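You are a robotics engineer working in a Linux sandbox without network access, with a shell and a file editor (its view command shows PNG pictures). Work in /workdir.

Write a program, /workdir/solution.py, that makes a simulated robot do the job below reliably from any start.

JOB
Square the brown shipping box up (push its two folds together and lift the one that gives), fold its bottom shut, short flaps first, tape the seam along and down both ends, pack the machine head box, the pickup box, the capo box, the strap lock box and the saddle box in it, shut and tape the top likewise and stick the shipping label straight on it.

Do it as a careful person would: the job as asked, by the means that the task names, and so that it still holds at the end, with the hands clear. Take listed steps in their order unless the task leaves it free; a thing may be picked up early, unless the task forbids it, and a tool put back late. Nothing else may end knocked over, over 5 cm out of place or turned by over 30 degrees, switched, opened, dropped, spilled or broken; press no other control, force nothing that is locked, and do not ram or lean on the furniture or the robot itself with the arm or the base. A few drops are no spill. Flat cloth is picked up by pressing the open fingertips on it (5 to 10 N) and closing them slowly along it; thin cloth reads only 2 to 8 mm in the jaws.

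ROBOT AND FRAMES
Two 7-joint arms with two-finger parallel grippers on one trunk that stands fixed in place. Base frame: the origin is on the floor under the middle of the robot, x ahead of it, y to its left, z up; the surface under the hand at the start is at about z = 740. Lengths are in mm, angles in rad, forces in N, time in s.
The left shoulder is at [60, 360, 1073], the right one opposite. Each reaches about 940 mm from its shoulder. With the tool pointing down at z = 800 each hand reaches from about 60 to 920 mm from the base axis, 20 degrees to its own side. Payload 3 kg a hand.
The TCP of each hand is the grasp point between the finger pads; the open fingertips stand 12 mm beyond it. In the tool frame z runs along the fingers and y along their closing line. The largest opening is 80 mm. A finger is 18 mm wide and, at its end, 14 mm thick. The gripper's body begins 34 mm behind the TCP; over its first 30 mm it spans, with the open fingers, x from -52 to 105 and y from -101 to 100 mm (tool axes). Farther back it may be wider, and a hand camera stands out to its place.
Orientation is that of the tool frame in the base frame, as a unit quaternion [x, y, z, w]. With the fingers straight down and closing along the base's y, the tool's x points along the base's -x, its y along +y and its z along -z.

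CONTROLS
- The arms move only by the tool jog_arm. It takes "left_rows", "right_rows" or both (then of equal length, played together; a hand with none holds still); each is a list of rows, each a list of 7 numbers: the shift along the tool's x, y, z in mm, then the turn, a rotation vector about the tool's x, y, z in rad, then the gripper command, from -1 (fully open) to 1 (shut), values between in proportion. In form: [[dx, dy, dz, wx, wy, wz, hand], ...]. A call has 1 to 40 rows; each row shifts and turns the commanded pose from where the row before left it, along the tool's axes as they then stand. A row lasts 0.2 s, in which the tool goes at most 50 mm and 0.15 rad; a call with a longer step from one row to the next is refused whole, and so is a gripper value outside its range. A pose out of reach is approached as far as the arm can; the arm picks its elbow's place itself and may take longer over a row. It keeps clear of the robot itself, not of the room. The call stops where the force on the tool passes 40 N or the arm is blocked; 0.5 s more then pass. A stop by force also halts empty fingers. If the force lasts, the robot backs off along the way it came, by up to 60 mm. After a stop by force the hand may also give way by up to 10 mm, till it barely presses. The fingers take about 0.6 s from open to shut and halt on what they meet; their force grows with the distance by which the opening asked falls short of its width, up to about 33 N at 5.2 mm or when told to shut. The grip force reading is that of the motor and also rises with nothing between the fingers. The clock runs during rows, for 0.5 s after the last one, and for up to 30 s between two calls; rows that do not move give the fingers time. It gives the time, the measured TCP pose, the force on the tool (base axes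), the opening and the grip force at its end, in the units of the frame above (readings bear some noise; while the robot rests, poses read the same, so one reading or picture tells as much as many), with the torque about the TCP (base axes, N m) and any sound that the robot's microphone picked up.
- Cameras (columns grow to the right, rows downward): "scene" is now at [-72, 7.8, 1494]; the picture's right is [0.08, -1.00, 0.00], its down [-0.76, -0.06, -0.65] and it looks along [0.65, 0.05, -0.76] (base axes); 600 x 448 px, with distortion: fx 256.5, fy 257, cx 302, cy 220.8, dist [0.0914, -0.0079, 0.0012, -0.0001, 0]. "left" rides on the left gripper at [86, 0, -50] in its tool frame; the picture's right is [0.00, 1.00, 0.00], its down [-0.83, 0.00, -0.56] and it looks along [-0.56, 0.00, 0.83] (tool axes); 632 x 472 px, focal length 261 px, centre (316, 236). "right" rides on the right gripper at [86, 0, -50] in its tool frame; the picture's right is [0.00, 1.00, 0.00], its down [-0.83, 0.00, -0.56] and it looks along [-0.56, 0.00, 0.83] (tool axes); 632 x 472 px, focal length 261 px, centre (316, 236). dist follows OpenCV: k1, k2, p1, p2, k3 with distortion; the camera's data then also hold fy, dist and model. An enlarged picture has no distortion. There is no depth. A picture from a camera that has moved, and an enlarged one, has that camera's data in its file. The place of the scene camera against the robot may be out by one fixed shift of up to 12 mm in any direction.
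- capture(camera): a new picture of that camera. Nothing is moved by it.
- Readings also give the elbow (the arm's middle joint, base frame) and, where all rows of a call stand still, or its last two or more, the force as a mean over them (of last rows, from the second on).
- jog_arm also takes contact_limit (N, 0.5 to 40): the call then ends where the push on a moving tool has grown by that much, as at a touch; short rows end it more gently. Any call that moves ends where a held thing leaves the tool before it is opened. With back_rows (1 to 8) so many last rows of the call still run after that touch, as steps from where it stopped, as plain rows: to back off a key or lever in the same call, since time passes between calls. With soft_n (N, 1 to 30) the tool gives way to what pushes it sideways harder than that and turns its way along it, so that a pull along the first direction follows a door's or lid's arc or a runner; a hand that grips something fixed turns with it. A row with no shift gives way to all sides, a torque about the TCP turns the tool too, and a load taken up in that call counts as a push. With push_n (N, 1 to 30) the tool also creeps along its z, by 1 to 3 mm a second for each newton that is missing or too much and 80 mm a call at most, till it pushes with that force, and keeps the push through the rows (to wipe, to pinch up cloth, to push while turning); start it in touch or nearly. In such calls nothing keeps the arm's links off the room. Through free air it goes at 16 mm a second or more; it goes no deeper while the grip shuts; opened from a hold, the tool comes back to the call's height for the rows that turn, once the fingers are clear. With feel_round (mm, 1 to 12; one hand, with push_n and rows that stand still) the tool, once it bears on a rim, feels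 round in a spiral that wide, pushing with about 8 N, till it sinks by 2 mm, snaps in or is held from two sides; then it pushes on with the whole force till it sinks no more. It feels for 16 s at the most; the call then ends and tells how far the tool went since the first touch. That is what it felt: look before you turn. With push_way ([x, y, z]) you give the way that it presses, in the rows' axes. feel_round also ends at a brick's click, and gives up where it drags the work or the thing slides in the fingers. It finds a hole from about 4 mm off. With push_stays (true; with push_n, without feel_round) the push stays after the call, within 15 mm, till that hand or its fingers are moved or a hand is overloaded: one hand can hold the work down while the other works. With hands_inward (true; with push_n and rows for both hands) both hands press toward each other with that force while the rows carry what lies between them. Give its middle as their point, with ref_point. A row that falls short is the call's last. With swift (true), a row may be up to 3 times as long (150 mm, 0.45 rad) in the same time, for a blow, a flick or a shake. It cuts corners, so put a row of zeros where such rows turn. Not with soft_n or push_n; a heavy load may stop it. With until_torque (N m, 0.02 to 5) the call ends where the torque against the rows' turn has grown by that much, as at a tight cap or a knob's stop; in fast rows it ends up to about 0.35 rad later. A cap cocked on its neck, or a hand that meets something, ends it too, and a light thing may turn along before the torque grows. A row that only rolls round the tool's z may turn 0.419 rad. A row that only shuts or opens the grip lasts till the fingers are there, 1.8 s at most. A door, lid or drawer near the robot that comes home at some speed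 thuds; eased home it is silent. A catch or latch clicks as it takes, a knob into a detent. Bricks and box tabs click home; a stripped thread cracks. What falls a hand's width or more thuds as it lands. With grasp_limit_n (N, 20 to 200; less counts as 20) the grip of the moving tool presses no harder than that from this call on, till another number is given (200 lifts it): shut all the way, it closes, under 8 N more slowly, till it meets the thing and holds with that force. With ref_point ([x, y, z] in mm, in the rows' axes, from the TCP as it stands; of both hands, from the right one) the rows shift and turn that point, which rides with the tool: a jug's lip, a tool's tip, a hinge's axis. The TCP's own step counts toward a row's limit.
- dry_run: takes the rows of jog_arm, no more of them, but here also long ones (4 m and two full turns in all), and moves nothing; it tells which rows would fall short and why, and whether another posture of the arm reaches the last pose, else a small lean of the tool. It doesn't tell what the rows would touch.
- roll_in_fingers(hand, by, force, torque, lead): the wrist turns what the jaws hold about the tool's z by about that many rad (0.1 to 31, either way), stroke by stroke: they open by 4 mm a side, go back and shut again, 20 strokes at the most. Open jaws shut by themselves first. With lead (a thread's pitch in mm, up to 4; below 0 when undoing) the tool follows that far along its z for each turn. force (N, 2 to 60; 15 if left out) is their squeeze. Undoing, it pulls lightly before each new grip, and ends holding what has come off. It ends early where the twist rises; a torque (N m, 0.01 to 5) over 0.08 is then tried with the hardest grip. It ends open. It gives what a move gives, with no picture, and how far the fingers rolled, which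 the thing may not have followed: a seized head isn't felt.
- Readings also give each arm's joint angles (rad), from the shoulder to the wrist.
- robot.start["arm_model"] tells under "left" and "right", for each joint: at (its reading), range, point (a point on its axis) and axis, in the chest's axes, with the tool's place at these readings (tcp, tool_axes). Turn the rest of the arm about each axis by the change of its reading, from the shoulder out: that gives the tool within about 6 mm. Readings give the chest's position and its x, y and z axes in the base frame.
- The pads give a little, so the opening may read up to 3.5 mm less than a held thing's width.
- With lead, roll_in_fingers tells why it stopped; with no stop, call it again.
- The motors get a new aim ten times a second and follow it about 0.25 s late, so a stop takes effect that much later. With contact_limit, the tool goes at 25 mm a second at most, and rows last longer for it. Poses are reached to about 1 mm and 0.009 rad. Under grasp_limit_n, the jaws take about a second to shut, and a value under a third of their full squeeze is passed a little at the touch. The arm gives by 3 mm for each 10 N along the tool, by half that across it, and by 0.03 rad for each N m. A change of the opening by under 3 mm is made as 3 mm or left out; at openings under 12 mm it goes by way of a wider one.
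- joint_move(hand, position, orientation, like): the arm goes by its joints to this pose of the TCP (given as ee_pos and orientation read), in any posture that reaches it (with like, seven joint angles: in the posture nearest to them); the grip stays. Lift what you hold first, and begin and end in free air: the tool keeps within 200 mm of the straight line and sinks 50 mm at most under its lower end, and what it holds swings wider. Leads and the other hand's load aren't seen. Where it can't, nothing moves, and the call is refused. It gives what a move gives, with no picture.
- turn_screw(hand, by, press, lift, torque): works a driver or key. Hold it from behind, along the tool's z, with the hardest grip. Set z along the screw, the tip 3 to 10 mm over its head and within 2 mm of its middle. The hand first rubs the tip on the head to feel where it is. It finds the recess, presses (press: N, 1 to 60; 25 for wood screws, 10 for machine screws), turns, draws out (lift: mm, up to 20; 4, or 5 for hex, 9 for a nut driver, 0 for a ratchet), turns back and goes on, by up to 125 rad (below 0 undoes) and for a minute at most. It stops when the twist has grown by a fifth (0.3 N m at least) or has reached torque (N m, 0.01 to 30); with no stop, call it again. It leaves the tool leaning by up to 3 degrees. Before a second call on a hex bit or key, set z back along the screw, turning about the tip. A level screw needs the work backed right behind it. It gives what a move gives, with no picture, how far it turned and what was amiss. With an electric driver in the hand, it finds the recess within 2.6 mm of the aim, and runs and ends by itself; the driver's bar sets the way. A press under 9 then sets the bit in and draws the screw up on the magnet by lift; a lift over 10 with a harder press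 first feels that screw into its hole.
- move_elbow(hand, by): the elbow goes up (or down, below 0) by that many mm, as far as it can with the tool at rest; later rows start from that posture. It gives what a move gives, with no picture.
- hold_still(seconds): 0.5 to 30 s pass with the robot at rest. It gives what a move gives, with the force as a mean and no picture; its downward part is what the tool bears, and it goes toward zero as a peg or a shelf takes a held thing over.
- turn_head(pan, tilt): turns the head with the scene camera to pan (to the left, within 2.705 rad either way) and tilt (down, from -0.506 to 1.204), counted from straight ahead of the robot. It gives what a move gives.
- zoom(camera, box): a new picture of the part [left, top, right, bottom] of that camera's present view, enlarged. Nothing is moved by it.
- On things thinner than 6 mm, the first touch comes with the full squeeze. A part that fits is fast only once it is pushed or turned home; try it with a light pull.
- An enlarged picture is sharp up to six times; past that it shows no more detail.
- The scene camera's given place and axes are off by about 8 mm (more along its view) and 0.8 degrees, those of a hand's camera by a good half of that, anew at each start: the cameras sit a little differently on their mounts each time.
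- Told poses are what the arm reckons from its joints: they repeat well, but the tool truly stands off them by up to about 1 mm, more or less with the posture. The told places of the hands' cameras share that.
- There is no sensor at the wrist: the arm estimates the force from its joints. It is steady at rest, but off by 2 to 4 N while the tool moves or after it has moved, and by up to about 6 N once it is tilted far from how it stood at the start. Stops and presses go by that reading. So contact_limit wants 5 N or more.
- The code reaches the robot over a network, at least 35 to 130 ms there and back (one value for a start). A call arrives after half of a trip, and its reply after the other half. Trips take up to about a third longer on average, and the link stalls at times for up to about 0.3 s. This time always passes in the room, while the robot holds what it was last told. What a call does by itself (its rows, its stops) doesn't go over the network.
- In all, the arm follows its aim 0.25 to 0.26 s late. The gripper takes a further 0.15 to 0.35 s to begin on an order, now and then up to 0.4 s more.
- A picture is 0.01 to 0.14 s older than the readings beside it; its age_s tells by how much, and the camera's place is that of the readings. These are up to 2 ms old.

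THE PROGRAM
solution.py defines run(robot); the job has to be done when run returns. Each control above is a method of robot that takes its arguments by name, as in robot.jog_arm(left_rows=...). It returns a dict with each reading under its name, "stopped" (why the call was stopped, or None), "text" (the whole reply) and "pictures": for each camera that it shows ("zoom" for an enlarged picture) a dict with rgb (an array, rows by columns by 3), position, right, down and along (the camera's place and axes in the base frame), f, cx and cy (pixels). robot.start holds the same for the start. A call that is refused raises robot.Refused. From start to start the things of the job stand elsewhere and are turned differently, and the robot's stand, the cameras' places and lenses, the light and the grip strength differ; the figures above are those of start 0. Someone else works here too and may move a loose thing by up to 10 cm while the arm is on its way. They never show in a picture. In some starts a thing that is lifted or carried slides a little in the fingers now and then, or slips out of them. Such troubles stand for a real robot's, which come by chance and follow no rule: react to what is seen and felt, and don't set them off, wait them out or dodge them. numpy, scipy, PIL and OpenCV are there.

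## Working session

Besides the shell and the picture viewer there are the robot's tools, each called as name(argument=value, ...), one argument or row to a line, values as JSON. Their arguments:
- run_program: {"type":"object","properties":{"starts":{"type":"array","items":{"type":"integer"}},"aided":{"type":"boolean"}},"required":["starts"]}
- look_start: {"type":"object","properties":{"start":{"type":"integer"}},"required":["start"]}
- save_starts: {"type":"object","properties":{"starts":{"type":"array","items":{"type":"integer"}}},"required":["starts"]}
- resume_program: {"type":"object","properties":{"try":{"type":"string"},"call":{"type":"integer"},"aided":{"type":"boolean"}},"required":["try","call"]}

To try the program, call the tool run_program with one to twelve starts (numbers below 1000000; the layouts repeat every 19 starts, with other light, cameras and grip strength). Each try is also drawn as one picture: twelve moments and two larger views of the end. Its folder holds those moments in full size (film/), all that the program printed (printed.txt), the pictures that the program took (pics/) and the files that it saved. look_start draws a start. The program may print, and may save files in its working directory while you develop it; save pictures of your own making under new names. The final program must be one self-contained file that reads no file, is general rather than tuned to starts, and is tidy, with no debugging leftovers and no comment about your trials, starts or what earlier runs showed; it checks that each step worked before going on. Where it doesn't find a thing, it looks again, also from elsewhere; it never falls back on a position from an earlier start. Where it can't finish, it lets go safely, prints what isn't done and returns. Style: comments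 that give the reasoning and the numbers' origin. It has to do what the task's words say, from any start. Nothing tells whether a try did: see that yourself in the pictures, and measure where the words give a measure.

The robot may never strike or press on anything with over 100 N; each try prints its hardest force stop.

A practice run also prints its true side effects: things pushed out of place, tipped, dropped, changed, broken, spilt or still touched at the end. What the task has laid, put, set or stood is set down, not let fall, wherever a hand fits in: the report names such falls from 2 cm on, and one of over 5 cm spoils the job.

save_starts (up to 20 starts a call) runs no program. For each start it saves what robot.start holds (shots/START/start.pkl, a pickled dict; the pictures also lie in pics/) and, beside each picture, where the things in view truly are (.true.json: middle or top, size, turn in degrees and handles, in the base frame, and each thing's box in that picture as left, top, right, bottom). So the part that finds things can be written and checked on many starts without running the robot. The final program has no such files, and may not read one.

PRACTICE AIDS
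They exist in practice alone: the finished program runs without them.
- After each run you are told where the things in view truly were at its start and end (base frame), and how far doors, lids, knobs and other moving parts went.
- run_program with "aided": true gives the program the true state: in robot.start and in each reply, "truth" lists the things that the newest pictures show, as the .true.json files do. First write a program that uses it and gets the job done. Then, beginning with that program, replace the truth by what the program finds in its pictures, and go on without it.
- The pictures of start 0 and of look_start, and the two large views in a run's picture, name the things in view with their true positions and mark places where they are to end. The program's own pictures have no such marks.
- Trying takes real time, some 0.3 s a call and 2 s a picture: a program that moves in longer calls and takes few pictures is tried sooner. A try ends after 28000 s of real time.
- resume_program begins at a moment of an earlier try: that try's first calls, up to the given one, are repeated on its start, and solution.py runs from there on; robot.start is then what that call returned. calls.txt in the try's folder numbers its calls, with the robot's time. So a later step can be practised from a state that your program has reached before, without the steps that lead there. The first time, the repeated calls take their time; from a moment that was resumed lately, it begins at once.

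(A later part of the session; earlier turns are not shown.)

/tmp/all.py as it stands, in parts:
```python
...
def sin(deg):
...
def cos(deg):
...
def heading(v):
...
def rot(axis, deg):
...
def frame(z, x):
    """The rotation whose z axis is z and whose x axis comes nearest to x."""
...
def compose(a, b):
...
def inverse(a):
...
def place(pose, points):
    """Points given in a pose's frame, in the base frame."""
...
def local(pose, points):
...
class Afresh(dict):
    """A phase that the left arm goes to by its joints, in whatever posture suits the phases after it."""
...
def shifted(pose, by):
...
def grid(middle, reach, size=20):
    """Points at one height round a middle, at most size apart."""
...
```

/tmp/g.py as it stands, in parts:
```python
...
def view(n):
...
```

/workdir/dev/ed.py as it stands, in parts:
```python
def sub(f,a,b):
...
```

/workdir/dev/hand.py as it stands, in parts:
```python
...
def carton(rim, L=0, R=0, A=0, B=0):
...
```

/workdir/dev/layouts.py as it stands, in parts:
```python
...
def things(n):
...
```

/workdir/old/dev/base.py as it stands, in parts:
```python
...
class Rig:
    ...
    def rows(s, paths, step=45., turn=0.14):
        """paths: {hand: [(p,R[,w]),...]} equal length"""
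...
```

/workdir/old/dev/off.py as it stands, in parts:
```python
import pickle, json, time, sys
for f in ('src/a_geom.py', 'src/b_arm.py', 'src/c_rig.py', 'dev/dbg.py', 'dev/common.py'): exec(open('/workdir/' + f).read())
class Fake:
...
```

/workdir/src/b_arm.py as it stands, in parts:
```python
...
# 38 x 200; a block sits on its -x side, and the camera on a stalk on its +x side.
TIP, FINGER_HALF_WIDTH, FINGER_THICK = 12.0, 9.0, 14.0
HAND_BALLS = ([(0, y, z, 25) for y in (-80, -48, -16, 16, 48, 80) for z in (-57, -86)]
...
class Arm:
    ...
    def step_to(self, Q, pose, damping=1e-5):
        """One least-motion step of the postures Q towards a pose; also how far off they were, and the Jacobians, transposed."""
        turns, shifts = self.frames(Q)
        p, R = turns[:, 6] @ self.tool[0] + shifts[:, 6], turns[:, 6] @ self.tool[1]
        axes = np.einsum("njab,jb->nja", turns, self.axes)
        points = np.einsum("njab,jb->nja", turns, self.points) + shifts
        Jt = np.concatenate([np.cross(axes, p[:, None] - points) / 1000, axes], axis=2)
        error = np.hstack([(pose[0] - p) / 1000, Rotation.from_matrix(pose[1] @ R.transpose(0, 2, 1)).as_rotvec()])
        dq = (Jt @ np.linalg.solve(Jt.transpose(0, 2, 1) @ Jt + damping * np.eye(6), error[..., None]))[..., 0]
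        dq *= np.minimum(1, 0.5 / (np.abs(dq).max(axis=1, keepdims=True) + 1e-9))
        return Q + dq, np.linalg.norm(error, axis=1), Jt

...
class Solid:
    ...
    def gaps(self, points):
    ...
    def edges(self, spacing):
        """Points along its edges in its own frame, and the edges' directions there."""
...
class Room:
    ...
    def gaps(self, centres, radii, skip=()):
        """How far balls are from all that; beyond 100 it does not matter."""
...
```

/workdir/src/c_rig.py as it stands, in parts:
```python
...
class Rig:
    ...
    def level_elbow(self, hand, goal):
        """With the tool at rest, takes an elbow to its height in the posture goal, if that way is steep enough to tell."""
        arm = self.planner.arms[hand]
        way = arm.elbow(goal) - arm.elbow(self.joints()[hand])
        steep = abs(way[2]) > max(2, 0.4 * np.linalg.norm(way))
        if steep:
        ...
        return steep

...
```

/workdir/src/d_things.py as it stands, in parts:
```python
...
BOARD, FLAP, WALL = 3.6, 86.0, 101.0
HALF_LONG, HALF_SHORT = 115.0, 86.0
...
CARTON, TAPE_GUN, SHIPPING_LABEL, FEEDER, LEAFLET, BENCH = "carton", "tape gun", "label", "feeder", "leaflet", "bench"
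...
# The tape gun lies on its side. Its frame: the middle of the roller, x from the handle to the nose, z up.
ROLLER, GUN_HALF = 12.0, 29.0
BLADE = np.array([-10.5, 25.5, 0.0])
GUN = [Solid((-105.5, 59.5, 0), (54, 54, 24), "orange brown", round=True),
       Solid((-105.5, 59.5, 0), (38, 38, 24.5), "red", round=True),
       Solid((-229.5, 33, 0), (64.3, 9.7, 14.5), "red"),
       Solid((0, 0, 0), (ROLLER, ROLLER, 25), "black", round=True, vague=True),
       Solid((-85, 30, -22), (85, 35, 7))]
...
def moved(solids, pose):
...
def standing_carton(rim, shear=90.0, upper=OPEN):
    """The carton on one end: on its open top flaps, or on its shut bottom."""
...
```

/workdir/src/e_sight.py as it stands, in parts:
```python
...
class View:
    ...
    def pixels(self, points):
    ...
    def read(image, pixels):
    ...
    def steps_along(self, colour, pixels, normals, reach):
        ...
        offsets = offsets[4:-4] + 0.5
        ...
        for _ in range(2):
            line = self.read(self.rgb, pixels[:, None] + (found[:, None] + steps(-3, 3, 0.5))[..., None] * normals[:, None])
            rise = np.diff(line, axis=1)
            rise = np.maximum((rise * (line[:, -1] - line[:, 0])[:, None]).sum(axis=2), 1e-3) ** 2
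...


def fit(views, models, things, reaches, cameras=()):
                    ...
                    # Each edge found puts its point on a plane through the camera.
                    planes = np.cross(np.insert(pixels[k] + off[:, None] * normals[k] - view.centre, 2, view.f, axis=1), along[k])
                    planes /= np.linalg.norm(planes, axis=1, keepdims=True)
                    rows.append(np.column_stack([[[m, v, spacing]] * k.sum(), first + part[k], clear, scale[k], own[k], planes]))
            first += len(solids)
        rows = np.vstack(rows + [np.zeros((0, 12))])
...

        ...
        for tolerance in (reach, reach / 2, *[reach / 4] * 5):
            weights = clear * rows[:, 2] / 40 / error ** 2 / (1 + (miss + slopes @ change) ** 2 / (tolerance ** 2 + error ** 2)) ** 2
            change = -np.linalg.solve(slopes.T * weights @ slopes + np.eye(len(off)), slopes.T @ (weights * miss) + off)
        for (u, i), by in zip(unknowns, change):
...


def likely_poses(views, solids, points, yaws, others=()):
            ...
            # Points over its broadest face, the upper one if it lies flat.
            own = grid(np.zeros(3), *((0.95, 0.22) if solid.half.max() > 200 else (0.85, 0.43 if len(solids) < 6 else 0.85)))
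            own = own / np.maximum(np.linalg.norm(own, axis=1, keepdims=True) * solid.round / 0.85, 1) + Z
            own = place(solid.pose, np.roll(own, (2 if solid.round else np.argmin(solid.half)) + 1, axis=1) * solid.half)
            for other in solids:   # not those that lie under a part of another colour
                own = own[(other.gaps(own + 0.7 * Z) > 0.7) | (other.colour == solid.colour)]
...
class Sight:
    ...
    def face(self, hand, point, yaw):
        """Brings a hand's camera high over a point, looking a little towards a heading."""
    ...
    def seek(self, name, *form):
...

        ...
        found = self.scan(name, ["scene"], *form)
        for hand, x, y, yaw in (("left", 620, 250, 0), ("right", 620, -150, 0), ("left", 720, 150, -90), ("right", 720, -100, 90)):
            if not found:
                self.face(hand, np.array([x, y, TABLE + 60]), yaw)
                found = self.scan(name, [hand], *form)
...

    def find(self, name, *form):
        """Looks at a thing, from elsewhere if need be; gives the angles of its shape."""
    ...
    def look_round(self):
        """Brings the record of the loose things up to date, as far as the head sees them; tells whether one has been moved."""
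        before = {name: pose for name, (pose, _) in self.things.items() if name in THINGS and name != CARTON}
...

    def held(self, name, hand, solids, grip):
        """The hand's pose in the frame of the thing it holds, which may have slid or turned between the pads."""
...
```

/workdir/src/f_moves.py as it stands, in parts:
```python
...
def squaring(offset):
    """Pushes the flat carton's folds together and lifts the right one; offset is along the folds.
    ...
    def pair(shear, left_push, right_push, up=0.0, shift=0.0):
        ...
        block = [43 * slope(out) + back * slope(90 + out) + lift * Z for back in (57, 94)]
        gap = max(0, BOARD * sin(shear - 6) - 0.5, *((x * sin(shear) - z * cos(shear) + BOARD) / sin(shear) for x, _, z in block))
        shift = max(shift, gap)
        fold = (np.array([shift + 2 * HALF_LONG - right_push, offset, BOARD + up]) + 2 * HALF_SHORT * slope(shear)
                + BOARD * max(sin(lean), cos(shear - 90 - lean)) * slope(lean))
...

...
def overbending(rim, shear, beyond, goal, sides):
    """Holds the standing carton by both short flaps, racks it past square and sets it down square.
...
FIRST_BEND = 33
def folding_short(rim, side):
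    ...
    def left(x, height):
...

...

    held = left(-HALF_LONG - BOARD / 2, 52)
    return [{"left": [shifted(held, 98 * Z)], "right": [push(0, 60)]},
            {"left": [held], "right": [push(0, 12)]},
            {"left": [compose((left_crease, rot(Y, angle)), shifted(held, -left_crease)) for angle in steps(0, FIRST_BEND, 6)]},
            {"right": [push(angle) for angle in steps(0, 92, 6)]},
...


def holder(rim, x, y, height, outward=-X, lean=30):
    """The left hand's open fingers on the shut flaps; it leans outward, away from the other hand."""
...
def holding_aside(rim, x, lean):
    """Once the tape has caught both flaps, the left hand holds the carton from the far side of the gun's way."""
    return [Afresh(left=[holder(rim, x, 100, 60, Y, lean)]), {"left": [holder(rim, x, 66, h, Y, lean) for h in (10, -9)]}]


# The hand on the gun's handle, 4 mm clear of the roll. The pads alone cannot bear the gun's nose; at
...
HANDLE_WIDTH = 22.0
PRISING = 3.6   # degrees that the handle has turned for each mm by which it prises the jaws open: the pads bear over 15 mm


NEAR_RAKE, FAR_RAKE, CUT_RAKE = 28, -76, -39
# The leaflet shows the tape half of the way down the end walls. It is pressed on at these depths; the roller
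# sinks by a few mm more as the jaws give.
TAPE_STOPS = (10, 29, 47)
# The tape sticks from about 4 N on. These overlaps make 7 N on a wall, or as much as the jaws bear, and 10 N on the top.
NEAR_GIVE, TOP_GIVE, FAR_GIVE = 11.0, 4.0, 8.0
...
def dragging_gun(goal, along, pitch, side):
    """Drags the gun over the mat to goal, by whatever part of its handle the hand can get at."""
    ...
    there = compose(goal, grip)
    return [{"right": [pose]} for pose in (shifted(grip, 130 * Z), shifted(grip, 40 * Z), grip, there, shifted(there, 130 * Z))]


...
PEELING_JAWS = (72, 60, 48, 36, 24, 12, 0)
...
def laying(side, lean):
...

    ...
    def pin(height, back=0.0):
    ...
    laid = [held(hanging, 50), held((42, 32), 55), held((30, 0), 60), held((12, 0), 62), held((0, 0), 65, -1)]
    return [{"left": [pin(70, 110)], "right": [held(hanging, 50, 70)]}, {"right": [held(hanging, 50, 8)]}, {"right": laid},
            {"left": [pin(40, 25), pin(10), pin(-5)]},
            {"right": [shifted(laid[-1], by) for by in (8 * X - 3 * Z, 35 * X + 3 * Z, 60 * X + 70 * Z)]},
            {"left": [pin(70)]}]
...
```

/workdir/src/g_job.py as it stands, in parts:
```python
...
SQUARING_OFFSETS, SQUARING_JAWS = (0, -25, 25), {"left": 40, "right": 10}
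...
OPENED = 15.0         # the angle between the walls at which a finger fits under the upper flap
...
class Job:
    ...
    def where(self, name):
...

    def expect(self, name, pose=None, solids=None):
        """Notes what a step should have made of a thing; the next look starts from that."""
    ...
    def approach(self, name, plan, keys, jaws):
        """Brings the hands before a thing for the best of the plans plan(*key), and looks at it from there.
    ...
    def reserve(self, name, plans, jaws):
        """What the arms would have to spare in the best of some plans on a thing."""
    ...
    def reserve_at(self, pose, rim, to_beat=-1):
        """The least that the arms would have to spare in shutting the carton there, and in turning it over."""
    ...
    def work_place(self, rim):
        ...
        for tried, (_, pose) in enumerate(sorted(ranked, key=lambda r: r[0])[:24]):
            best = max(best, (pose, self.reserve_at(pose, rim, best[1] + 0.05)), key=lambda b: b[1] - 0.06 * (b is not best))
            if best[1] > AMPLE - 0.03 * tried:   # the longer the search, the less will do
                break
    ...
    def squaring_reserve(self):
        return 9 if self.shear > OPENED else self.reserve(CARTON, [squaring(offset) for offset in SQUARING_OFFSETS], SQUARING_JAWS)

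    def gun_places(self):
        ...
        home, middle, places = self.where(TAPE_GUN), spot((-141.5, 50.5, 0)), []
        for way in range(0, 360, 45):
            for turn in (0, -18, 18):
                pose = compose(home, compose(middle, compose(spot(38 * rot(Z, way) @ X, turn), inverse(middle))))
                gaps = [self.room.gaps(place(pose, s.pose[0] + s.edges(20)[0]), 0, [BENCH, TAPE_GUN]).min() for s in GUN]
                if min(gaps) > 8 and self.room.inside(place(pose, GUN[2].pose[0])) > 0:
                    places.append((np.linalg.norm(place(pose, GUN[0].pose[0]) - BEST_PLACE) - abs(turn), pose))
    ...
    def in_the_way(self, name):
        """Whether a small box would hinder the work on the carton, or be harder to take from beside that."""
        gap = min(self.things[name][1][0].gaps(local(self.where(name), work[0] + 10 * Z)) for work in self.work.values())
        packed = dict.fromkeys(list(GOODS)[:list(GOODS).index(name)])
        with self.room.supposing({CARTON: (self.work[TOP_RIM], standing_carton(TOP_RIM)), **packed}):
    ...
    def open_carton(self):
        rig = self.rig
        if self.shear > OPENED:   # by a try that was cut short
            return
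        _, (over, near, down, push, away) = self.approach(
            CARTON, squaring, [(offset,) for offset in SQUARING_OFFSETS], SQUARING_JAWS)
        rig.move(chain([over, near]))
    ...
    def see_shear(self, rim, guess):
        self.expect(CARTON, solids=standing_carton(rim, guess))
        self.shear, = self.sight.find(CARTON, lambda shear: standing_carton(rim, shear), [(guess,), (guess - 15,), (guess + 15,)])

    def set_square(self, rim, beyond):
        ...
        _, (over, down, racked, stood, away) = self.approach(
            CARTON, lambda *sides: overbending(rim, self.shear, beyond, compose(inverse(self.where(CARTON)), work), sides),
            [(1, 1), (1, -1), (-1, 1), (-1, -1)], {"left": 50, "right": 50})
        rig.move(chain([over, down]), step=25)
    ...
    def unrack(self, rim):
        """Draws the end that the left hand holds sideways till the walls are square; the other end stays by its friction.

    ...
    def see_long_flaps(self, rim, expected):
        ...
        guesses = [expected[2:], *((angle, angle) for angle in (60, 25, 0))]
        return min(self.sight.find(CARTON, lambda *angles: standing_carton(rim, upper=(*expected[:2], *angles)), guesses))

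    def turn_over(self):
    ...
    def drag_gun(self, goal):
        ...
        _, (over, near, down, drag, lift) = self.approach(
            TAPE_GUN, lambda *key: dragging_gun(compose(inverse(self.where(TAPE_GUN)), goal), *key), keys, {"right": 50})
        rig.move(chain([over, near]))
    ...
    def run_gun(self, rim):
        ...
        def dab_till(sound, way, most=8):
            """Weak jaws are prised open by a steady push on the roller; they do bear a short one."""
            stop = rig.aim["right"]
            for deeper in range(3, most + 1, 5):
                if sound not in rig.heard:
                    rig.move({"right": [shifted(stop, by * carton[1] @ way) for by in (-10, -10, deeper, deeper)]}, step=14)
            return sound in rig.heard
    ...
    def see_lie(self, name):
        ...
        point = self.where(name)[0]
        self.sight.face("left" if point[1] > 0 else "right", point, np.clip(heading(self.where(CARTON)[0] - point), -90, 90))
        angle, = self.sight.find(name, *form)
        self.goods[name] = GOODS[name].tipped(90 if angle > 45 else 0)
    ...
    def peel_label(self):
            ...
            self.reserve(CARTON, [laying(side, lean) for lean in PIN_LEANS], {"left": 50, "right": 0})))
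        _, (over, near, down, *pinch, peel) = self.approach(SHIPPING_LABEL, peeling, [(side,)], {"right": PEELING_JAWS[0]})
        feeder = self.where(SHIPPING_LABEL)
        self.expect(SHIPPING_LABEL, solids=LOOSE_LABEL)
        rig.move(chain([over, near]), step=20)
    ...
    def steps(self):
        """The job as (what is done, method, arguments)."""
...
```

```bash
cd /workdir; grep -n "BLADE\|GUN_HALF\|FINGER_THICK" dev/*.py | cut -c1-80 | head -5; PYTHONPATH=dev python3 - <<'E'
from ed import *
sub('src/b_arm.py', 'TIP, FINGER_HALF_WIDTH, FINGER_THICK = 12.0, 9.0, 14.0', 'TIP, FINGER_HALF_WIDTH = 12.0, 9.0')
sub('src/d_things.py', '''ROLLER, GUN_HALF = 12.0, 29.0
BLADE = np.array([-10.5, 25.5, 0.0])
''', '''# Its parts: the roll of tape, the roll's hub, the handle, the roller and the plate that it lies on.
ROLLER = 12.0
''')
sub('src/b_arm.py', '''"""One least-motion step of the postures Q towards a pose; also how far off they were, and the Jacobians, transposed."""''',
    '''"""One least-motion step of the postures Q towards a pose; also their misses and transposed Jacobians."""''')
sub('src/c_rig.py', '''"""With the tool at rest, takes an elbow to its height in the posture goal, if that way is steep enough to tell."""''',
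    '''"""With the tool at rest, takes an elbow to its height in the posture goal, if its way there is steep."""''')
sub('src/e_sight.py', '''            line = self.read(self.rgb, pixels[:, None] + (found[:, None] + steps(-3, 3, 0.5))[..., None] * normals[:, None])
''', '''            across = found[:, None] + steps(-3, 3, 0.5)
            line = self.read(self.rgb, pixels[:, None] + across[..., None] * normals[:, None])
''')
sub('src/e_sight.py', '''                    planes = np.cross(np.insert(pixels[k] + off[:, None] * normals[k] - view.centre, 2, view.f, axis=1), along[k])
                    planes /= np.linalg.norm(planes, axis=1, keepdims=True)
                    rows.append(np.column_stack([[[m, v, spacing]] * k.sum(), first + part[k], clear, scale[k], own[k], planes]))
''', '''                    rays = np.insert(pixels[k] + off[:, None] * normals[k] - view.centre, 2, view.f, axis=1)
                    planes = np.cross(rays, along[k])
                    planes /= np.linalg.norm(planes, axis=1, keepdims=True)
                    rows.append(np.column_stack([[[m, v, spacing]] * k.sum(), first + part[k], clear,
                                                 scale[k], own[k], planes]))
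''')
sub('src/e_sight.py', '''            weights = clear * rows[:, 2] / 40 / error ** 2 / (1 + (miss + slopes @ change) ** 2 / (tolerance ** 2 + error ** 2)) ** 2
''', '''            stray = (miss + slopes @ change) ** 2 / (tolerance ** 2 + error ** 2)
            weights = clear * rows[:, 2] / 40 / error ** 2 / (1 + stray) ** 2
''')
sub('src/e_sight.py', '''            own = grid(np.zeros(3), *((0.95, 0.22) if solid.half.max() > 200 else (0.85, 0.43 if len(solids) < 6 else 0.85)))
''', '''            reach, apart_by = (0.95, 0.22) if solid.half.max() > 200 else (0.85, 0.43 if len(solids) < 6 else 0.85)
            own = grid(np.zeros(3), reach, apart_by)
''')
sub('src/e_sight.py', '''            own = place(solid.pose, np.roll(own, (2 if solid.round else np.argmin(solid.half)) + 1, axis=1) * solid.half)
''', '''            thinnest = 2 if solid.round else np.argmin(solid.half)
            own = place(solid.pose, np.roll(own, thinnest + 1, axis=1) * solid.half)
''')
sub('src/e_sight.py', '''        for hand, x, y, yaw in (("left", 620, 250, 0), ("right", 620, -150, 0), ("left", 720, 150, -90), ("right", 720, -100, 90)):
''', '''        for hand, x, y, yaw in (("left", 620, 250, 0), ("right", 620, -150, 0),
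                                ("left", 720, 150, -90), ("right", 720, -100, 90)):
''')
sub('src/e_sight.py', '''"""Brings the record of the loose things up to date, as far as the head sees them; tells whether one has been moved."""''',
    '''"""Notes anew those loose things that the head sees; tells whether one has been moved."""''')
sub('src/f_moves.py', '''        gap = max(0, BOARD * sin(shear - 6) - 0.5, *((x * sin(shear) - z * cos(shear) + BOARD) / sin(shear) for x, _, z in block))
''', '''        gap = max(0, BOARD * sin(shear - 6) - 0.5,
                  *((x * sin(shear) - z * cos(shear) + BOARD) / sin(shear) for x, _, z in block))
''')
sub('src/f_moves.py', '''    held = left(-HALF_LONG - BOARD / 2, 52)
''', '''    held = left(-HALF_LONG - BOARD / 2, 52)
    bent = [compose((left_crease, rot(Y, angle)), shifted(held, -left_crease)) for angle in steps(0, FIRST_BEND, 6)]
''')
sub('src/f_moves.py', '''{"left": [compose((left_crease, rot(Y, angle)), shifted(held, -left_crease)) for angle in steps(0, FIRST_BEND, 6)]},''', '''{"left": bent},''')
sub('src/f_moves.py', '''    return [Afresh(left=[holder(rim, x, 100, 60, Y, lean)]), {"left": [holder(rim, x, 66, h, Y, lean) for h in (10, -9)]}]
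''', '''    return [Afresh(left=[holder(rim, x, 100, 60, Y, lean)]),
            {"left": [holder(rim, x, 66, height, Y, lean) for height in (10, -9)]}]
''')
sub('src/f_moves.py', '''PRISING = 3.6   # degrees that the handle has turned for each mm by which it prises the jaws open: the pads bear over 15 mm

''', '''# Degrees that the handle has turned for each mm by which it prises the jaws open: the pads bear over 15 mm.
PRISING = 3.6
''')
sub('src/f_moves.py', '''NEAR_RAKE, FAR_RAKE, CUT_RAKE = 28, -76, -39
''', '''# The gun's rakes at which only the roller meets the first wall and the second, and at which the blade meets that.
NEAR_RAKE, FAR_RAKE, CUT_RAKE = 28, -76, -39
''')
sub('src/f_moves.py', '''# The tape sticks from about 4 N on. These overlaps make 7 N on a wall, or as much as the jaws bear, and 10 N on the top.''',
    '''# The tape sticks from about 4 N on. These overlaps make 10 N on the top, and on a wall 7 N or what the jaws bear.''')
sub('src/f_moves.py', '''    return [{"right": [pose]} for pose in (shifted(grip, 130 * Z), shifted(grip, 40 * Z), grip, there, shifted(there, 130 * Z))]
''', '''    return [{"right": [shifted(pose, up * Z)]} for pose, up in ((grip, 130), (grip, 40), (grip, 0), (there, 0), (there, 130))]
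'''.replace('''for pose, up in ((grip''', '''
            for pose, up in ((grip''').replace(']} \n', ']}\n'))
sub('src/f_moves.py', '''    return [{"left": [pin(70, 110)], "right": [held(hanging, 50, 70)]}, {"right": [held(hanging, 50, 8)]}, {"right": laid},
''', '''    return [{"left": [pin(70, 110)], "right": [held(hanging, 50, 70)]},
            {"right": [held(hanging, 50, 8)]}, {"right": laid},
''')
sub('src/g_job.py', '''            best = max(best, (pose, self.reserve_at(pose, rim, best[1] + 0.05)), key=lambda b: b[1] - 0.06 * (b is not best))
''', '''            reserve = self.reserve_at(pose, rim, best[1] + 0.05)
            if reserve > best[1] + 0.06:
                best = (pose, reserve)
''')
sub('src/g_job.py', '''        return 9 if self.shear > OPENED else self.reserve(CARTON, [squaring(offset) for offset in SQUARING_OFFSETS], SQUARING_JAWS)
''', '''        if self.shear > OPENED:
            return 9
        return self.reserve(CARTON, [squaring(offset) for offset in SQUARING_OFFSETS], SQUARING_JAWS)
''')
sub('src/g_job.py', '''                gaps = [self.room.gaps(place(pose, s.pose[0] + s.edges(20)[0]), 0, [BENCH, TAPE_GUN]).min() for s in GUN]
                if min(gaps) > 8 and''', '''                gap = self.room.gaps(place(pose, outline), 0, [BENCH, TAPE_GUN]).min()
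                if gap > 8 and''')
sub('src/g_job.py', '''        for way in range(0, 360, 45):
            for turn in (0, -18, 18):''', '''        outline = np.vstack([solid.pose[0] + solid.edges(20)[0] for solid in GUN])
        for way in range(0, 360, 45):
            for turn in (0, -18, 18):''')
sub('src/g_job.py', '''        gap = min(self.things[name][1][0].gaps(local(self.where(name), work[0] + 10 * Z)) for work in self.work.values())
''', '''        pose, (solid,) = self.things[name]
        gap = min(solid.gaps(local(pose, work[0] + 10 * Z)) for work in self.work.values())
''')
sub('src/g_job.py', '''        self.shear, = self.sight.find(CARTON, lambda shear: standing_carton(rim, shear), [(guess,), (guess - 15,), (guess + 15,)])
''', '''        guesses = [(guess + off,) for off in (0, -15, 15)]
        self.shear, = self.sight.find(CARTON, lambda shear: standing_carton(rim, shear), guesses)
''')
sub('src/g_job.py', '''            CARTON, lambda *sides: overbending(rim, self.shear, beyond, compose(inverse(self.where(CARTON)), work), sides),
''', '''            CARTON, lambda *sides: overbending(rim, self.shear, beyond, self.relative(CARTON, work), sides),
''')
sub('src/g_job.py', '''dragging_gun(compose(inverse(self.where(TAPE_GUN)), goal), *key)''', '''dragging_gun(self.relative(TAPE_GUN, goal), *key)''')
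sub('src/g_job.py', '''    def expect(self, name''', '''    def relative(self, name, pose):
        """A pose in a thing's frame."""
        return compose(inverse(self.where(name)), pose)

    def expect(self, name''')
sub('src/g_job.py', '''"""Draws the end that the left hand holds sideways till the walls are square; the other end stays by its friction.''',
    '''"""Draws the end in the left hand sideways till the walls are square; the other end stays by its friction.''')
sub('src/g_job.py', '''        return min(self.sight.find(CARTON, lambda *angles: standing_carton(rim, upper=(*expected[:2], *angles)), guesses))
''', '''        return min(self.sight.find(CARTON, lambda *long: standing_carton(rim, upper=(*expected[:2], *long)), guesses))
''')
sub('src/g_job.py', '''            stop = rig.aim["right"]
''', '''            stop, way = rig.aim["right"], carton[1] @ way
''')
sub('src/g_job.py', '''shifted(stop, by * carton[1] @ way) for by''', '''shifted(stop, by * way) for by''')
sub('src/g_job.py', '''                marks += re.sub(r"\\++", "+", "".join("+|"[sound == "snap"] for sound in re.findall("rip|snap", rig.heard)))
''', '''                sounds = "".join("+|"[sound == "snap"] for sound in re.findall("rip|snap", rig.heard))
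                marks += re.sub(r"\\++", "+", sounds)
''')
sub('src/g_job.py', '''        self.sight.face("left" if point[1] > 0 else "right", point, np.clip(heading(self.where(CARTON)[0] - point), -90, 90))
''', '''        inwards = np.clip(heading(self.where(CARTON)[0] - point), -90, 90)
        self.sight.face("left" if point[1] > 0 else "right", point, inwards)
''')
sub('src/g_job.py', '''        _, (over, near, down, *pinch, peel) = self.approach(SHIPPING_LABEL, peeling, [(side,)], {"right": PEELING_JAWS[0]})
''', '''        _, (over, near, down, *pinch, peel) = self.approach(
            SHIPPING_LABEL, peeling, [(side,)], {"right": PEELING_JAWS[0]})
''')
E
awk 'length > 120 {print FILENAME":"FNR": "$0}' src/*.py | cut -c5-; grep -n "def dragging_gun" -A8 src/f_moves.py; cat dev/smoke.py | cut -c1-200
```

```text
dev/tape_base.py:12:    cut = lambda down, out, rake: gun(np.array([-END - out, 
dev/tape_base.py:15:        print('%-10s F%s T%s w%.1f roller %s blade %s' % (ta
238:def dragging_gun(goal, along, pitch, side):
239-    """Drags the gun over the mat to goal, by whatever part of its handle the hand can get at."""
240-    grip = (np.array([along, 33.0, -2.0]), rot(Y, pitch) @ frame(-Z, side * X))
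241-    there = compose(goal, grip)
242-    return [{"right": [shifted(pose, up * Z)]}
243-            for pose, up in ((grip, 130), (grip, 40), (grip, 0), (there, 0), (there, 130))]
244-
245-
246-def flipping(yaw):
"""runs solution.py (harness and all) on the kinematic fake, with pictures drawn from the program's own record: python3 dev/smoke.py layout"""
import sys, os, runpy, shutil
n = int(sys.argv[1]); os.environ['OMP_NUM_THREADS'] = os.environ['OPENBLAS_NUM_THREADS'] = '1'
d = '/tmp/smoke_start%d' % n; shutil.rmtree(d, ignore_errors=True); os.makedirs(d); shutil.copy('/workdir/solution.py', d); os.chdir(d)
G = runpy.run_path('solution.py')['run'].__globals__
if 'fill_room' not in G: exec(open('/workdir/dev/world.py').read(), G)
src = open('/workdir/dev/fake.py').read(); exec(src[src.index('class Fake'):src.index('def _look')], G)
G['QUICK'] = 'full' not in sys.argv
exec('''
RGB = dict(mat=(100, 120, 150), brown=(165, 130, 95), orange=(200, 130, 60), yellow=(200, 160, 60), red=(190, 55, 62), green=(55, 100, 72), blue=(40, 75, 125), purple=(100, 75, 140), white=(225, 225, 
def zoom(s, camera, box=None):
    lens = s.start['pictures'][camera]; H, W = lens['rgb'].shape[:2]; box = box or [0, 0, W, H]; k = W / (box[2] - box[0]); job = JOBS[-1]
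    pose = camera_pose(lens) if camera == 'scene' else compose(job.rig.pose(camera), job.sight.mounts[camera])
    f, cx, cy = lens['f'] * k, (lens['cx'] - box[0]) * k, (lens['cy'] - box[1]) * k
    u, v = np.meshgrid(np.arange(W) + 0.5, np.arange(H) + 0.5); rays = np.stack([(u - cx) / f, (v - cy) / f, np.ones_like(u)], -1) @ pose[1].T
    im = np.full((H, W, 3), 110, np.uint8); depth = np.full((H, W), 1e9)
    for name, (p, solids) in (WORLD if not hasattr(job, 'surveyed') else job.things).items():
        for solid in moved(solids, p):
            if not solid.colour: continue
            c = local(pose, solid.corners); px = c[:, :2] / np.maximum(c[:, 2:], 1) * f + [cx, cy]
            a, b = (np.clip(px.min(0) - 1, 0, [W, H]).astype(int), np.clip(px.max(0) + 2, 0, [W, H]).astype(int)); win = np.s_[a[1]:b[1], a[0]:b[0]]
            if not depth[win].size: continue
            t = solid.hits(pose[0], rays[win].reshape(-1, 3)).reshape(depth[win].shape); near = t < depth[win]; depth[win][near] = t[near]; im[win][near] = RGB[solid.colour.split()[0]]
    return dict(s.reply(), pictures={'zoom': dict(rgb=im, position=pose[0], right=pose[1][:, 0], down=pose[1][:, 1], along=pose[1][:, 2], f=f, cx=cx, cy=cy)})
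Fake.zoom = Fake.capture = zoom; JOBS = []; _init = Job.__init__; _sv = Sight.survey
def init(j, robot): JOBS.append(j); _init(j, robot)
def sv(s):
    if not QUICK: _sv(s)
    else: s.rig.park(); s.things.update(WORLD); s.over_bench(['scene']); s.mats.update({h: s.mats['scene'] for h in HANDS})
    JOBS[-1].surveyed = True; s.things.update(WORLD); s.rig.room.bound(WORLD[BENCH][0], MAT_HALF)
    for e in s.errors.values(): e.values[:] = 0
Job.__init__ = init; Sight.survey = sv; r = Room(); fill_room(r, %d); WORLD = r.things; FAKE = Fake(%d)
Rig.take = lambda g, widths, squeeze=200: (FAKE.inhand.update(widths), g.grip({h: 0 for h in widths}), True)[2]
def _press(g, hand, way, force, most): g.move({hand: [shifted(g.aim[hand], (most - 10) * way)]}); return most - 10
Rig.press = _press
_lk = Sight.look
def lk(s, name, shape=None, guesses=((),), **k):
    if name == SHIPPING_LABEL and JOBS[-1].held: return None
    if shape: s.things[name] = (s.things[name][0], shape(*guesses[0]))
    return _lk(s, name, shape, guesses, **k)
Sight.look = lk
run(FAKE)
''' % (n, n), G)
sys.__stdout__.write('smoke ended\n')
```

```bash
cd /workdir && ./mk.sh final && wc -l solution.py && ls runs | tail -5 && cat mk.sh
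```

```text
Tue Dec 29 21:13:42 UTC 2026
2448 solution.py
120_start118
120_start119
120_start120
120_start121
120_start122
#!/bin/bash
# ./mk.sh 'python lines' : development build with the harness;  ./mk.sh final : the plain program
cd /workdir
if [ "$1" == final ]; then cat src/*.py > solution.py; else (cat src/*.py dev/world.py dev/truth.py; for a in "$@"; do if [ -f "$a" ]; then cat "$a"; else echo "$a"; fi; done) > solution.py; fi
python3 -m py_compile solution.py; date
```

```bash
cd /workdir && (timeout 560 python3 dev/smoke.py 6 > /tmp/s6.txt 2>&1 &) ; timeout 560 python3 dev/smoke.py 0 full > /tmp/s0.txt 2>&1; tail -5 /tmp/s6.txt; echo ----; tail -5 /tmp/s0.txt
```

```text
  File "solution.py", line 720, in level_elbow
    self.reply = self.robot.move_elbow(hand=hand, by=float(way[2]))
                 ~~~~~~~~~~~~~~~~~~~~~^^^^^^^^^^^^^^^^^^^^^^^^^^^^^
  File "<string>", line 27, in move_elbow
NameError: name 'LOG' is not defined
----
  File "solution.py", line 720, in level_elbow
    self.reply = self.robot.move_elbow(hand=hand, by=float(way[2]))
                 ~~~~~~~~~~~~~~~~~~~~~^^^^^^^^^^^^^^^^^^^^^^^^^^^^^
  File "<string>", line 27, in move_elbow
NameError: name 'LOG' is not defined
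```

```bash
cd /workdir && cat dev/smoke.py; grep -n "LOG" dev/fake.py | head
```

```text
"""runs solution.py (harness and all) on the kinematic fake, with pictures drawn from the program's own record: python3 dev/smoke.py layout"""
import sys, os, runpy, shutil
n = int(sys.argv[1]); os.environ['OMP_NUM_THREADS'] = os.environ['OPENBLAS_NUM_THREADS'] = '1'
d = '/tmp/smoke_start%d' % n; shutil.rmtree(d, ignore_errors=True); os.makedirs(d); shutil.copy('/workdir/solution.py', d); os.chdir(d)
G = runpy.run_path('solution.py')['run'].__globals__
if 'fill_room' not in G: exec(open('/workdir/dev/world.py').read(), G)
src = open('/workdir/dev/fake.py').read(); exec(src[src.index('class Fake'):src.index('def _look')], G)
G['QUICK'] = 'full' not in sys.argv
exec('''
RGB = dict(mat=(100, 120, 150), brown=(165, 130, 95), orange=(200, 130, 60), yellow=(200, 160, 60), red=(190, 55, 62), green=(55, 100, 72), blue=(40, 75, 125), purple=(100, 75, 140), white=(225, 225, 225), black=(48, 50, 60), grey=(90, 90, 90))
def zoom(s, camera, box=None):
    lens = s.start['pictures'][camera]; H, W = lens['rgb'].shape[:2]; box = box or [0, 0, W, H]; k = W / (box[2] - box[0]); job = JOBS[-1]
    pose = camera_pose(lens) if camera == 'scene' else compose(job.rig.pose(camera), job.sight.mounts[camera])
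    f, cx, cy = lens['f'] * k, (lens['cx'] - box[0]) * k, (lens['cy'] - box[1]) * k
    u, v = np.meshgrid(np.arange(W) + 0.5, np.arange(H) + 0.5); rays = np.stack([(u - cx) / f, (v - cy) / f, np.ones_like(u)], -1) @ pose[1].T
    im = np.full((H, W, 3), 110, np.uint8); depth = np.full((H, W), 1e9)
    for name, (p, solids) in (WORLD if not hasattr(job, 'surveyed') else job.things).items():
        for solid in moved(solids, p):
            if not solid.colour: continue
            c = local(pose, solid.corners); px = c[:, :2] / np.maximum(c[:, 2:], 1) * f + [cx, cy]
            a, b = (np.clip(px.min(0) - 1, 0, [W, H]).astype(int), np.clip(px.max(0) + 2, 0, [W, H]).astype(int)); win = np.s_[a[1]:b[1], a[0]:b[0]]
            if not depth[win].size: continue
            t = solid.hits(pose[0], rays[win].reshape(-1, 3)).reshape(depth[win].shape); near = t < depth[win]; depth[win][near] = t[near]; im[win][near] = RGB[solid.colour.split()[0]]
    return dict(s.reply(), pictures={'zoom': dict(rgb=im, position=pose[0], right=pose[1][:, 0], down=pose[1][:, 1], along=pose[1][:, 2], f=f, cx=cx, cy=cy)})
Fake.zoom = Fake.capture = zoom; JOBS = []; _init = Job.__init__; _sv = Sight.survey
def init(j, robot): JOBS.append(j); _init(j, robot)
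def sv(s):
    if not QUICK: _sv(s)
    else: s.rig.park(); s.things.update(WORLD); s.over_bench(['scene']); s.mats.update({h: s.mats['scene'] for h in HANDS})
    JOBS[-1].surveyed = True; s.things.update(WORLD); s.rig.room.bound(WORLD[BENCH][0], MAT_HALF)
    for e in s.errors.values(): e.values[:] = 0
Job.__init__ = init; Sight.survey = sv; r = Room(); fill_room(r, %d); WORLD = r.things; FAKE = Fake(%d)
Rig.take = lambda g, widths, squeeze=200: (FAKE.inhand.update(widths), g.grip({h: 0 for h in widths}), True)[2]
def _press(g, hand, way, force, most): g.move({hand: [shifted(g.aim[hand], (most - 10) * way)]}); return most - 10
Rig.press = _press
_lk = Sight.look
def lk(s, name, shape=None, guesses=((),), **k):
    if name == SHIPPING_LABEL and JOBS[-1].held: return None
    if shape: s.things[name] = (s.things[name][0], shape(*guesses[0]))
    return _lk(s, name, shape, guesses, **k)
Sight.look = lk
run(FAKE)
''' % (n, n), G)
sys.__stdout__.write('smoke ended\n')
31:        Q = arm.follow(q + np.outer(np.arange(-.5, .5, .05), arm.elbow_way(q, s.aim[hand])), [s.aim[hand]])[0][:, 0]; s.q[hand] = Q[np.abs(z(Q) - z(q) - by).argmin()]; LOG.append('E%d' % by); return s.reply()
42:LOG = []; _choose = Planner.choose; _select = Rig.select; VERB = '-v' in sys.argv
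47:    if tracks is None: LOG.append('NONE')
48:    elif sp < 0.2 or len(g.planner.spares) > 1: LOG.append('%.1f%s' % (sp, ('#%d' % list(plans).index(key)) * (len(plans) > 1)))
50:        for k in ([key] if tracks is not None else list(plans)[:4]): LOG.append('\n   %s' % (k,)); why(g, plans[k], touch, stay, jaws, lambda x: LOG.append('\n' + x))
51:        LOG.append('\n')
60:    TRIED.clear(); p, r = _wp(j, rim); LOG.append('W(%d,%d,%d)n%d:%.1f' % (*p[0][:2], heading(p[1][:, 0]), len(TRIED), r) if p else 'W-none'); return p, r
61:def set_down(j): name, hand = j.held[:2]; _sd(j); LOG.append('<%s %s -> %d,%d>' % (name[:4], hand[0], *j.where(name)[0][:2]))
62:def drag_gun(j, goal): a = j.where(TAPE_GUN); _pg(j, goal); LOG.append('<gun %s %d>' % ((place(goal, [-141.5, 50.5, 0]) - place(a, [-141.5, 50.5, 0]))[:2].round(), heading(goal[1][:, 0]) - heading(a[1][:, 0])))
84:            LOG.clear()
```

```bash
cd /workdir && sed -i "s/^G\['QUICK'\] = /G['LOG'] = []; G['QUICK'] = /" dev/smoke.py && (timeout 570 python3 dev/smoke.py 6 > /tmp/s6.txt 2>&1 &) ; timeout 570 python3 dev/smoke.py 0 full > /tmp/s0.txt 2>&1; tail -5 /tmp/s6.txt; echo ----; tail -5 /tmp/s0.txt
```

```text
smoke ended
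----
smoke ended
```

```bash
cd /workdir && cat /tmp/s6.txt /tmp/s0.txt; cp -r src old/src_121; cp solution.py old/solution_121.py; grep -n "def pick" -A62 src/g_job.py | head -120
```

```text
smoke ended
smoke ended
29:def pickings(box, hands):
30-    """The ways to take a small box up, the plainest first."""
31-    return {(hand, side, pitch, yaw): picking(hand, goods_grip(box, side, pitch), yaw)
32-            for yaw in (0, 20, -20, 33, -33) for pitch in (0, 15, -15, 30, -30, 45, -45)
33-            for hand in hands for side in (1, -1)}
34-
35-
36-def goods_after(name):
37-    """For Room.supposing: without the small boxes whose turn is yet to come."""
38-    return dict.fromkeys(list(GOODS)[list(GOODS).index(name) + 1:])
39-
40-
41-def taping_held(rim, grip, hold):
42-    """The gun's run together with the left hand's two holds."""
43-    (before, *run), (over, down) = taping(rim, grip), holding(rim)
44-    return [{**over, **before}, down, *run[:5], over, *holding_aside(rim, *hold), *run[5:]]
45-
46-
47-# A thing in a hand: the tool's pose in the thing's frame, where the thing lay, and which way round the hand is on it.
48-Held = namedtuple("Held", "name hand grip home side")
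49-
50-
51-class Job:
52-    """The steps of the job. Each looks again just before it touches, and checks what it has done."""
53-
54-    def __init__(self, robot):
55-        self.rig = Rig(robot)
56-        self.sight = Sight(self.rig)
57-        self.room, self.things = self.rig.room, self.rig.room.things
58-        self.shear = FLAT
59-        self.work = {}     # where the carton is yet to be shut, for each height of its rim
60-        self.spare = 0.0   # what the arms have to spare there
61-        self.gun_place = None   # where the gun is within reach and out of the way
62-        self.goods = dict(GOODS)   # the small boxes' sizes as they lie
63-        self.taped = set()   # the ends that are done, by the height of their rims
64-        self.held = None   # the thing in a hand
65-        self.dropped = {}  # where those things belong that have slipped out of one
66-
67-    def where(self, name):
68-        return self.things[name][0]
69-
70-    def relative(self, name, pose):
71-        """A pose in a thing's frame."""
72-        return compose(inverse(self.where(name)), pose)
73-
74-    def expect(self, name, pose=None, solids=None):
75-        """Notes what a step should have made of a thing; the next look starts from that."""
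76-        self.things[name] = (pose or self.where(name), solids or self.things[name][1])
77-
78-    def carry(self, hand, grip=None, balls=()):
79-        """Tells the planner what a hand holds: balls in the frame in which the tool's pose is grip."""
80-        self.rig.planner.arms[hand].load = [(*local(grip, ball[:3]), ball[3]) for ball in balls]
81-
82-    def hold(self, name, hand, grip, balls, side=1):
83-        self.held = Held(name, hand, grip, self.dropped.pop(name, self.things.pop(name)[0]), side)
84-        self.carry(hand, grip, balls)
85-
86-    def release(self, pose=None):
87-        """Notes that the hand no longer holds its thing, and where that lies unless it is packed."""
88-        self.carry(self.held.hand)
89-        if pose:
90-            name = self.held.name
91-            self.things[name] = (pose, self.goods[name].solids() if name in GOODS else THINGS[name][0])
--
211:    def picking_reserve(self, name, hands=HANDS):
212-        box = self.goods[name]
213-        return self.reserve(name, pickings(box, hands).values(), dict.fromkeys(HANDS, goods_jaws(box)))
214-
215-    def in_the_way(self, name):
216-        """Whether a small box would hinder the work on the carton, or be harder to take from beside that."""
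217-        pose, (solid,) = self.things[name]
218-        gap = min(solid.gaps(local(pose, work[0] + 10 * Z)) for work in self.work.values())
219-        packed = dict.fromkeys(list(GOODS)[:list(GOODS).index(name)])
220-        with self.room.supposing({CARTON: (self.work[TOP_RIM], standing_carton(TOP_RIM)), **packed}):
221-            later = self.picking_reserve(name)
222-        if gap < np.hypot(END, SIDE) + 30 or later < AMPLE and later < self.picking_reserve(name) - 0.2:
223-            return True
224-        with self.room.supposing(goods_after(name)):
225-            enough = min(self.spare - 0.1, AMPLE)
226-            return self.squaring_reserve() < enough or (gap < WORK_RADIUS and BOTTOM_RIM in self.work
227-                                                        and self.reserve_at(self.work[BOTTOM_RIM], BOTTOM_RIM) < enough)
228-
229-    # ---- the carton
230-
231-    def open_carton(self):
232-        rig = self.rig
233-        if self.shear > OPENED:   # by a try that was cut short
234-            return
235-        _, (over, near, down, push, away) = self.approach(
236-            CARTON, squaring, [(offset,) for offset in SQUARING_OFFSETS], SQUARING_JAWS)
237-        rig.move(chain([over, near]))
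238-        rig.move(down, contact_limit=12)
239-        rig.move(push)
240-        rig.move(away)
241-        self.see_opening()
242-        if self.shear <= OPENED:
243-            raise Failed(f"the carton's walls only opened by {self.shear:.0f} degrees")
244-
245-    def see_opening(self):
246-        self.shear, = self.sight.find(CARTON, lying_carton, [(30,), (45,), (15,), (FLAT,)])
247-
248-    def stand_bottom_up(self):
249-        rig = self.rig
250-        keys = [(nearer, pitch, yaw, side) for nearer in (0, 70) for pitch in (20, 30)
251-                for yaw, side in ((0, 1), (0, -1), (20, 1), (-20, -1))]
252-        (nearer, *_), (before, grasp, turned, stood, away) = self.approach(
253-            CARTON, lambda *key: standing_up(self.shear, *key), keys, {"right": 60})
254-        rig.move(chain([before, grasp]), step=25)
255-        if not rig.take({"right": BOARD}):
256-            raise Failed("the flap is not in the fingers")
257-        rig.move(turned, step=20, turn=0.08)
258-        rig.move(stood, step=5)
259-        rig.grip({"right": 30})
260-        rig.move(away)
261-        self.expect(CARTON, compose(self.where(CARTON), spot((HALF_LONG + HALF_SHORT * cos(self.shear), -nearer, 0))))
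262-        self.see_shear(BOTTOM_RIM, self.shear)
263-
264-    def see_shear(self, rim, guess):
265-        self.expect(CARTON, solids=standing_carton(rim, guess))
266-        guesses = [(guess + off,) for off in (0, -15, 15)]
```

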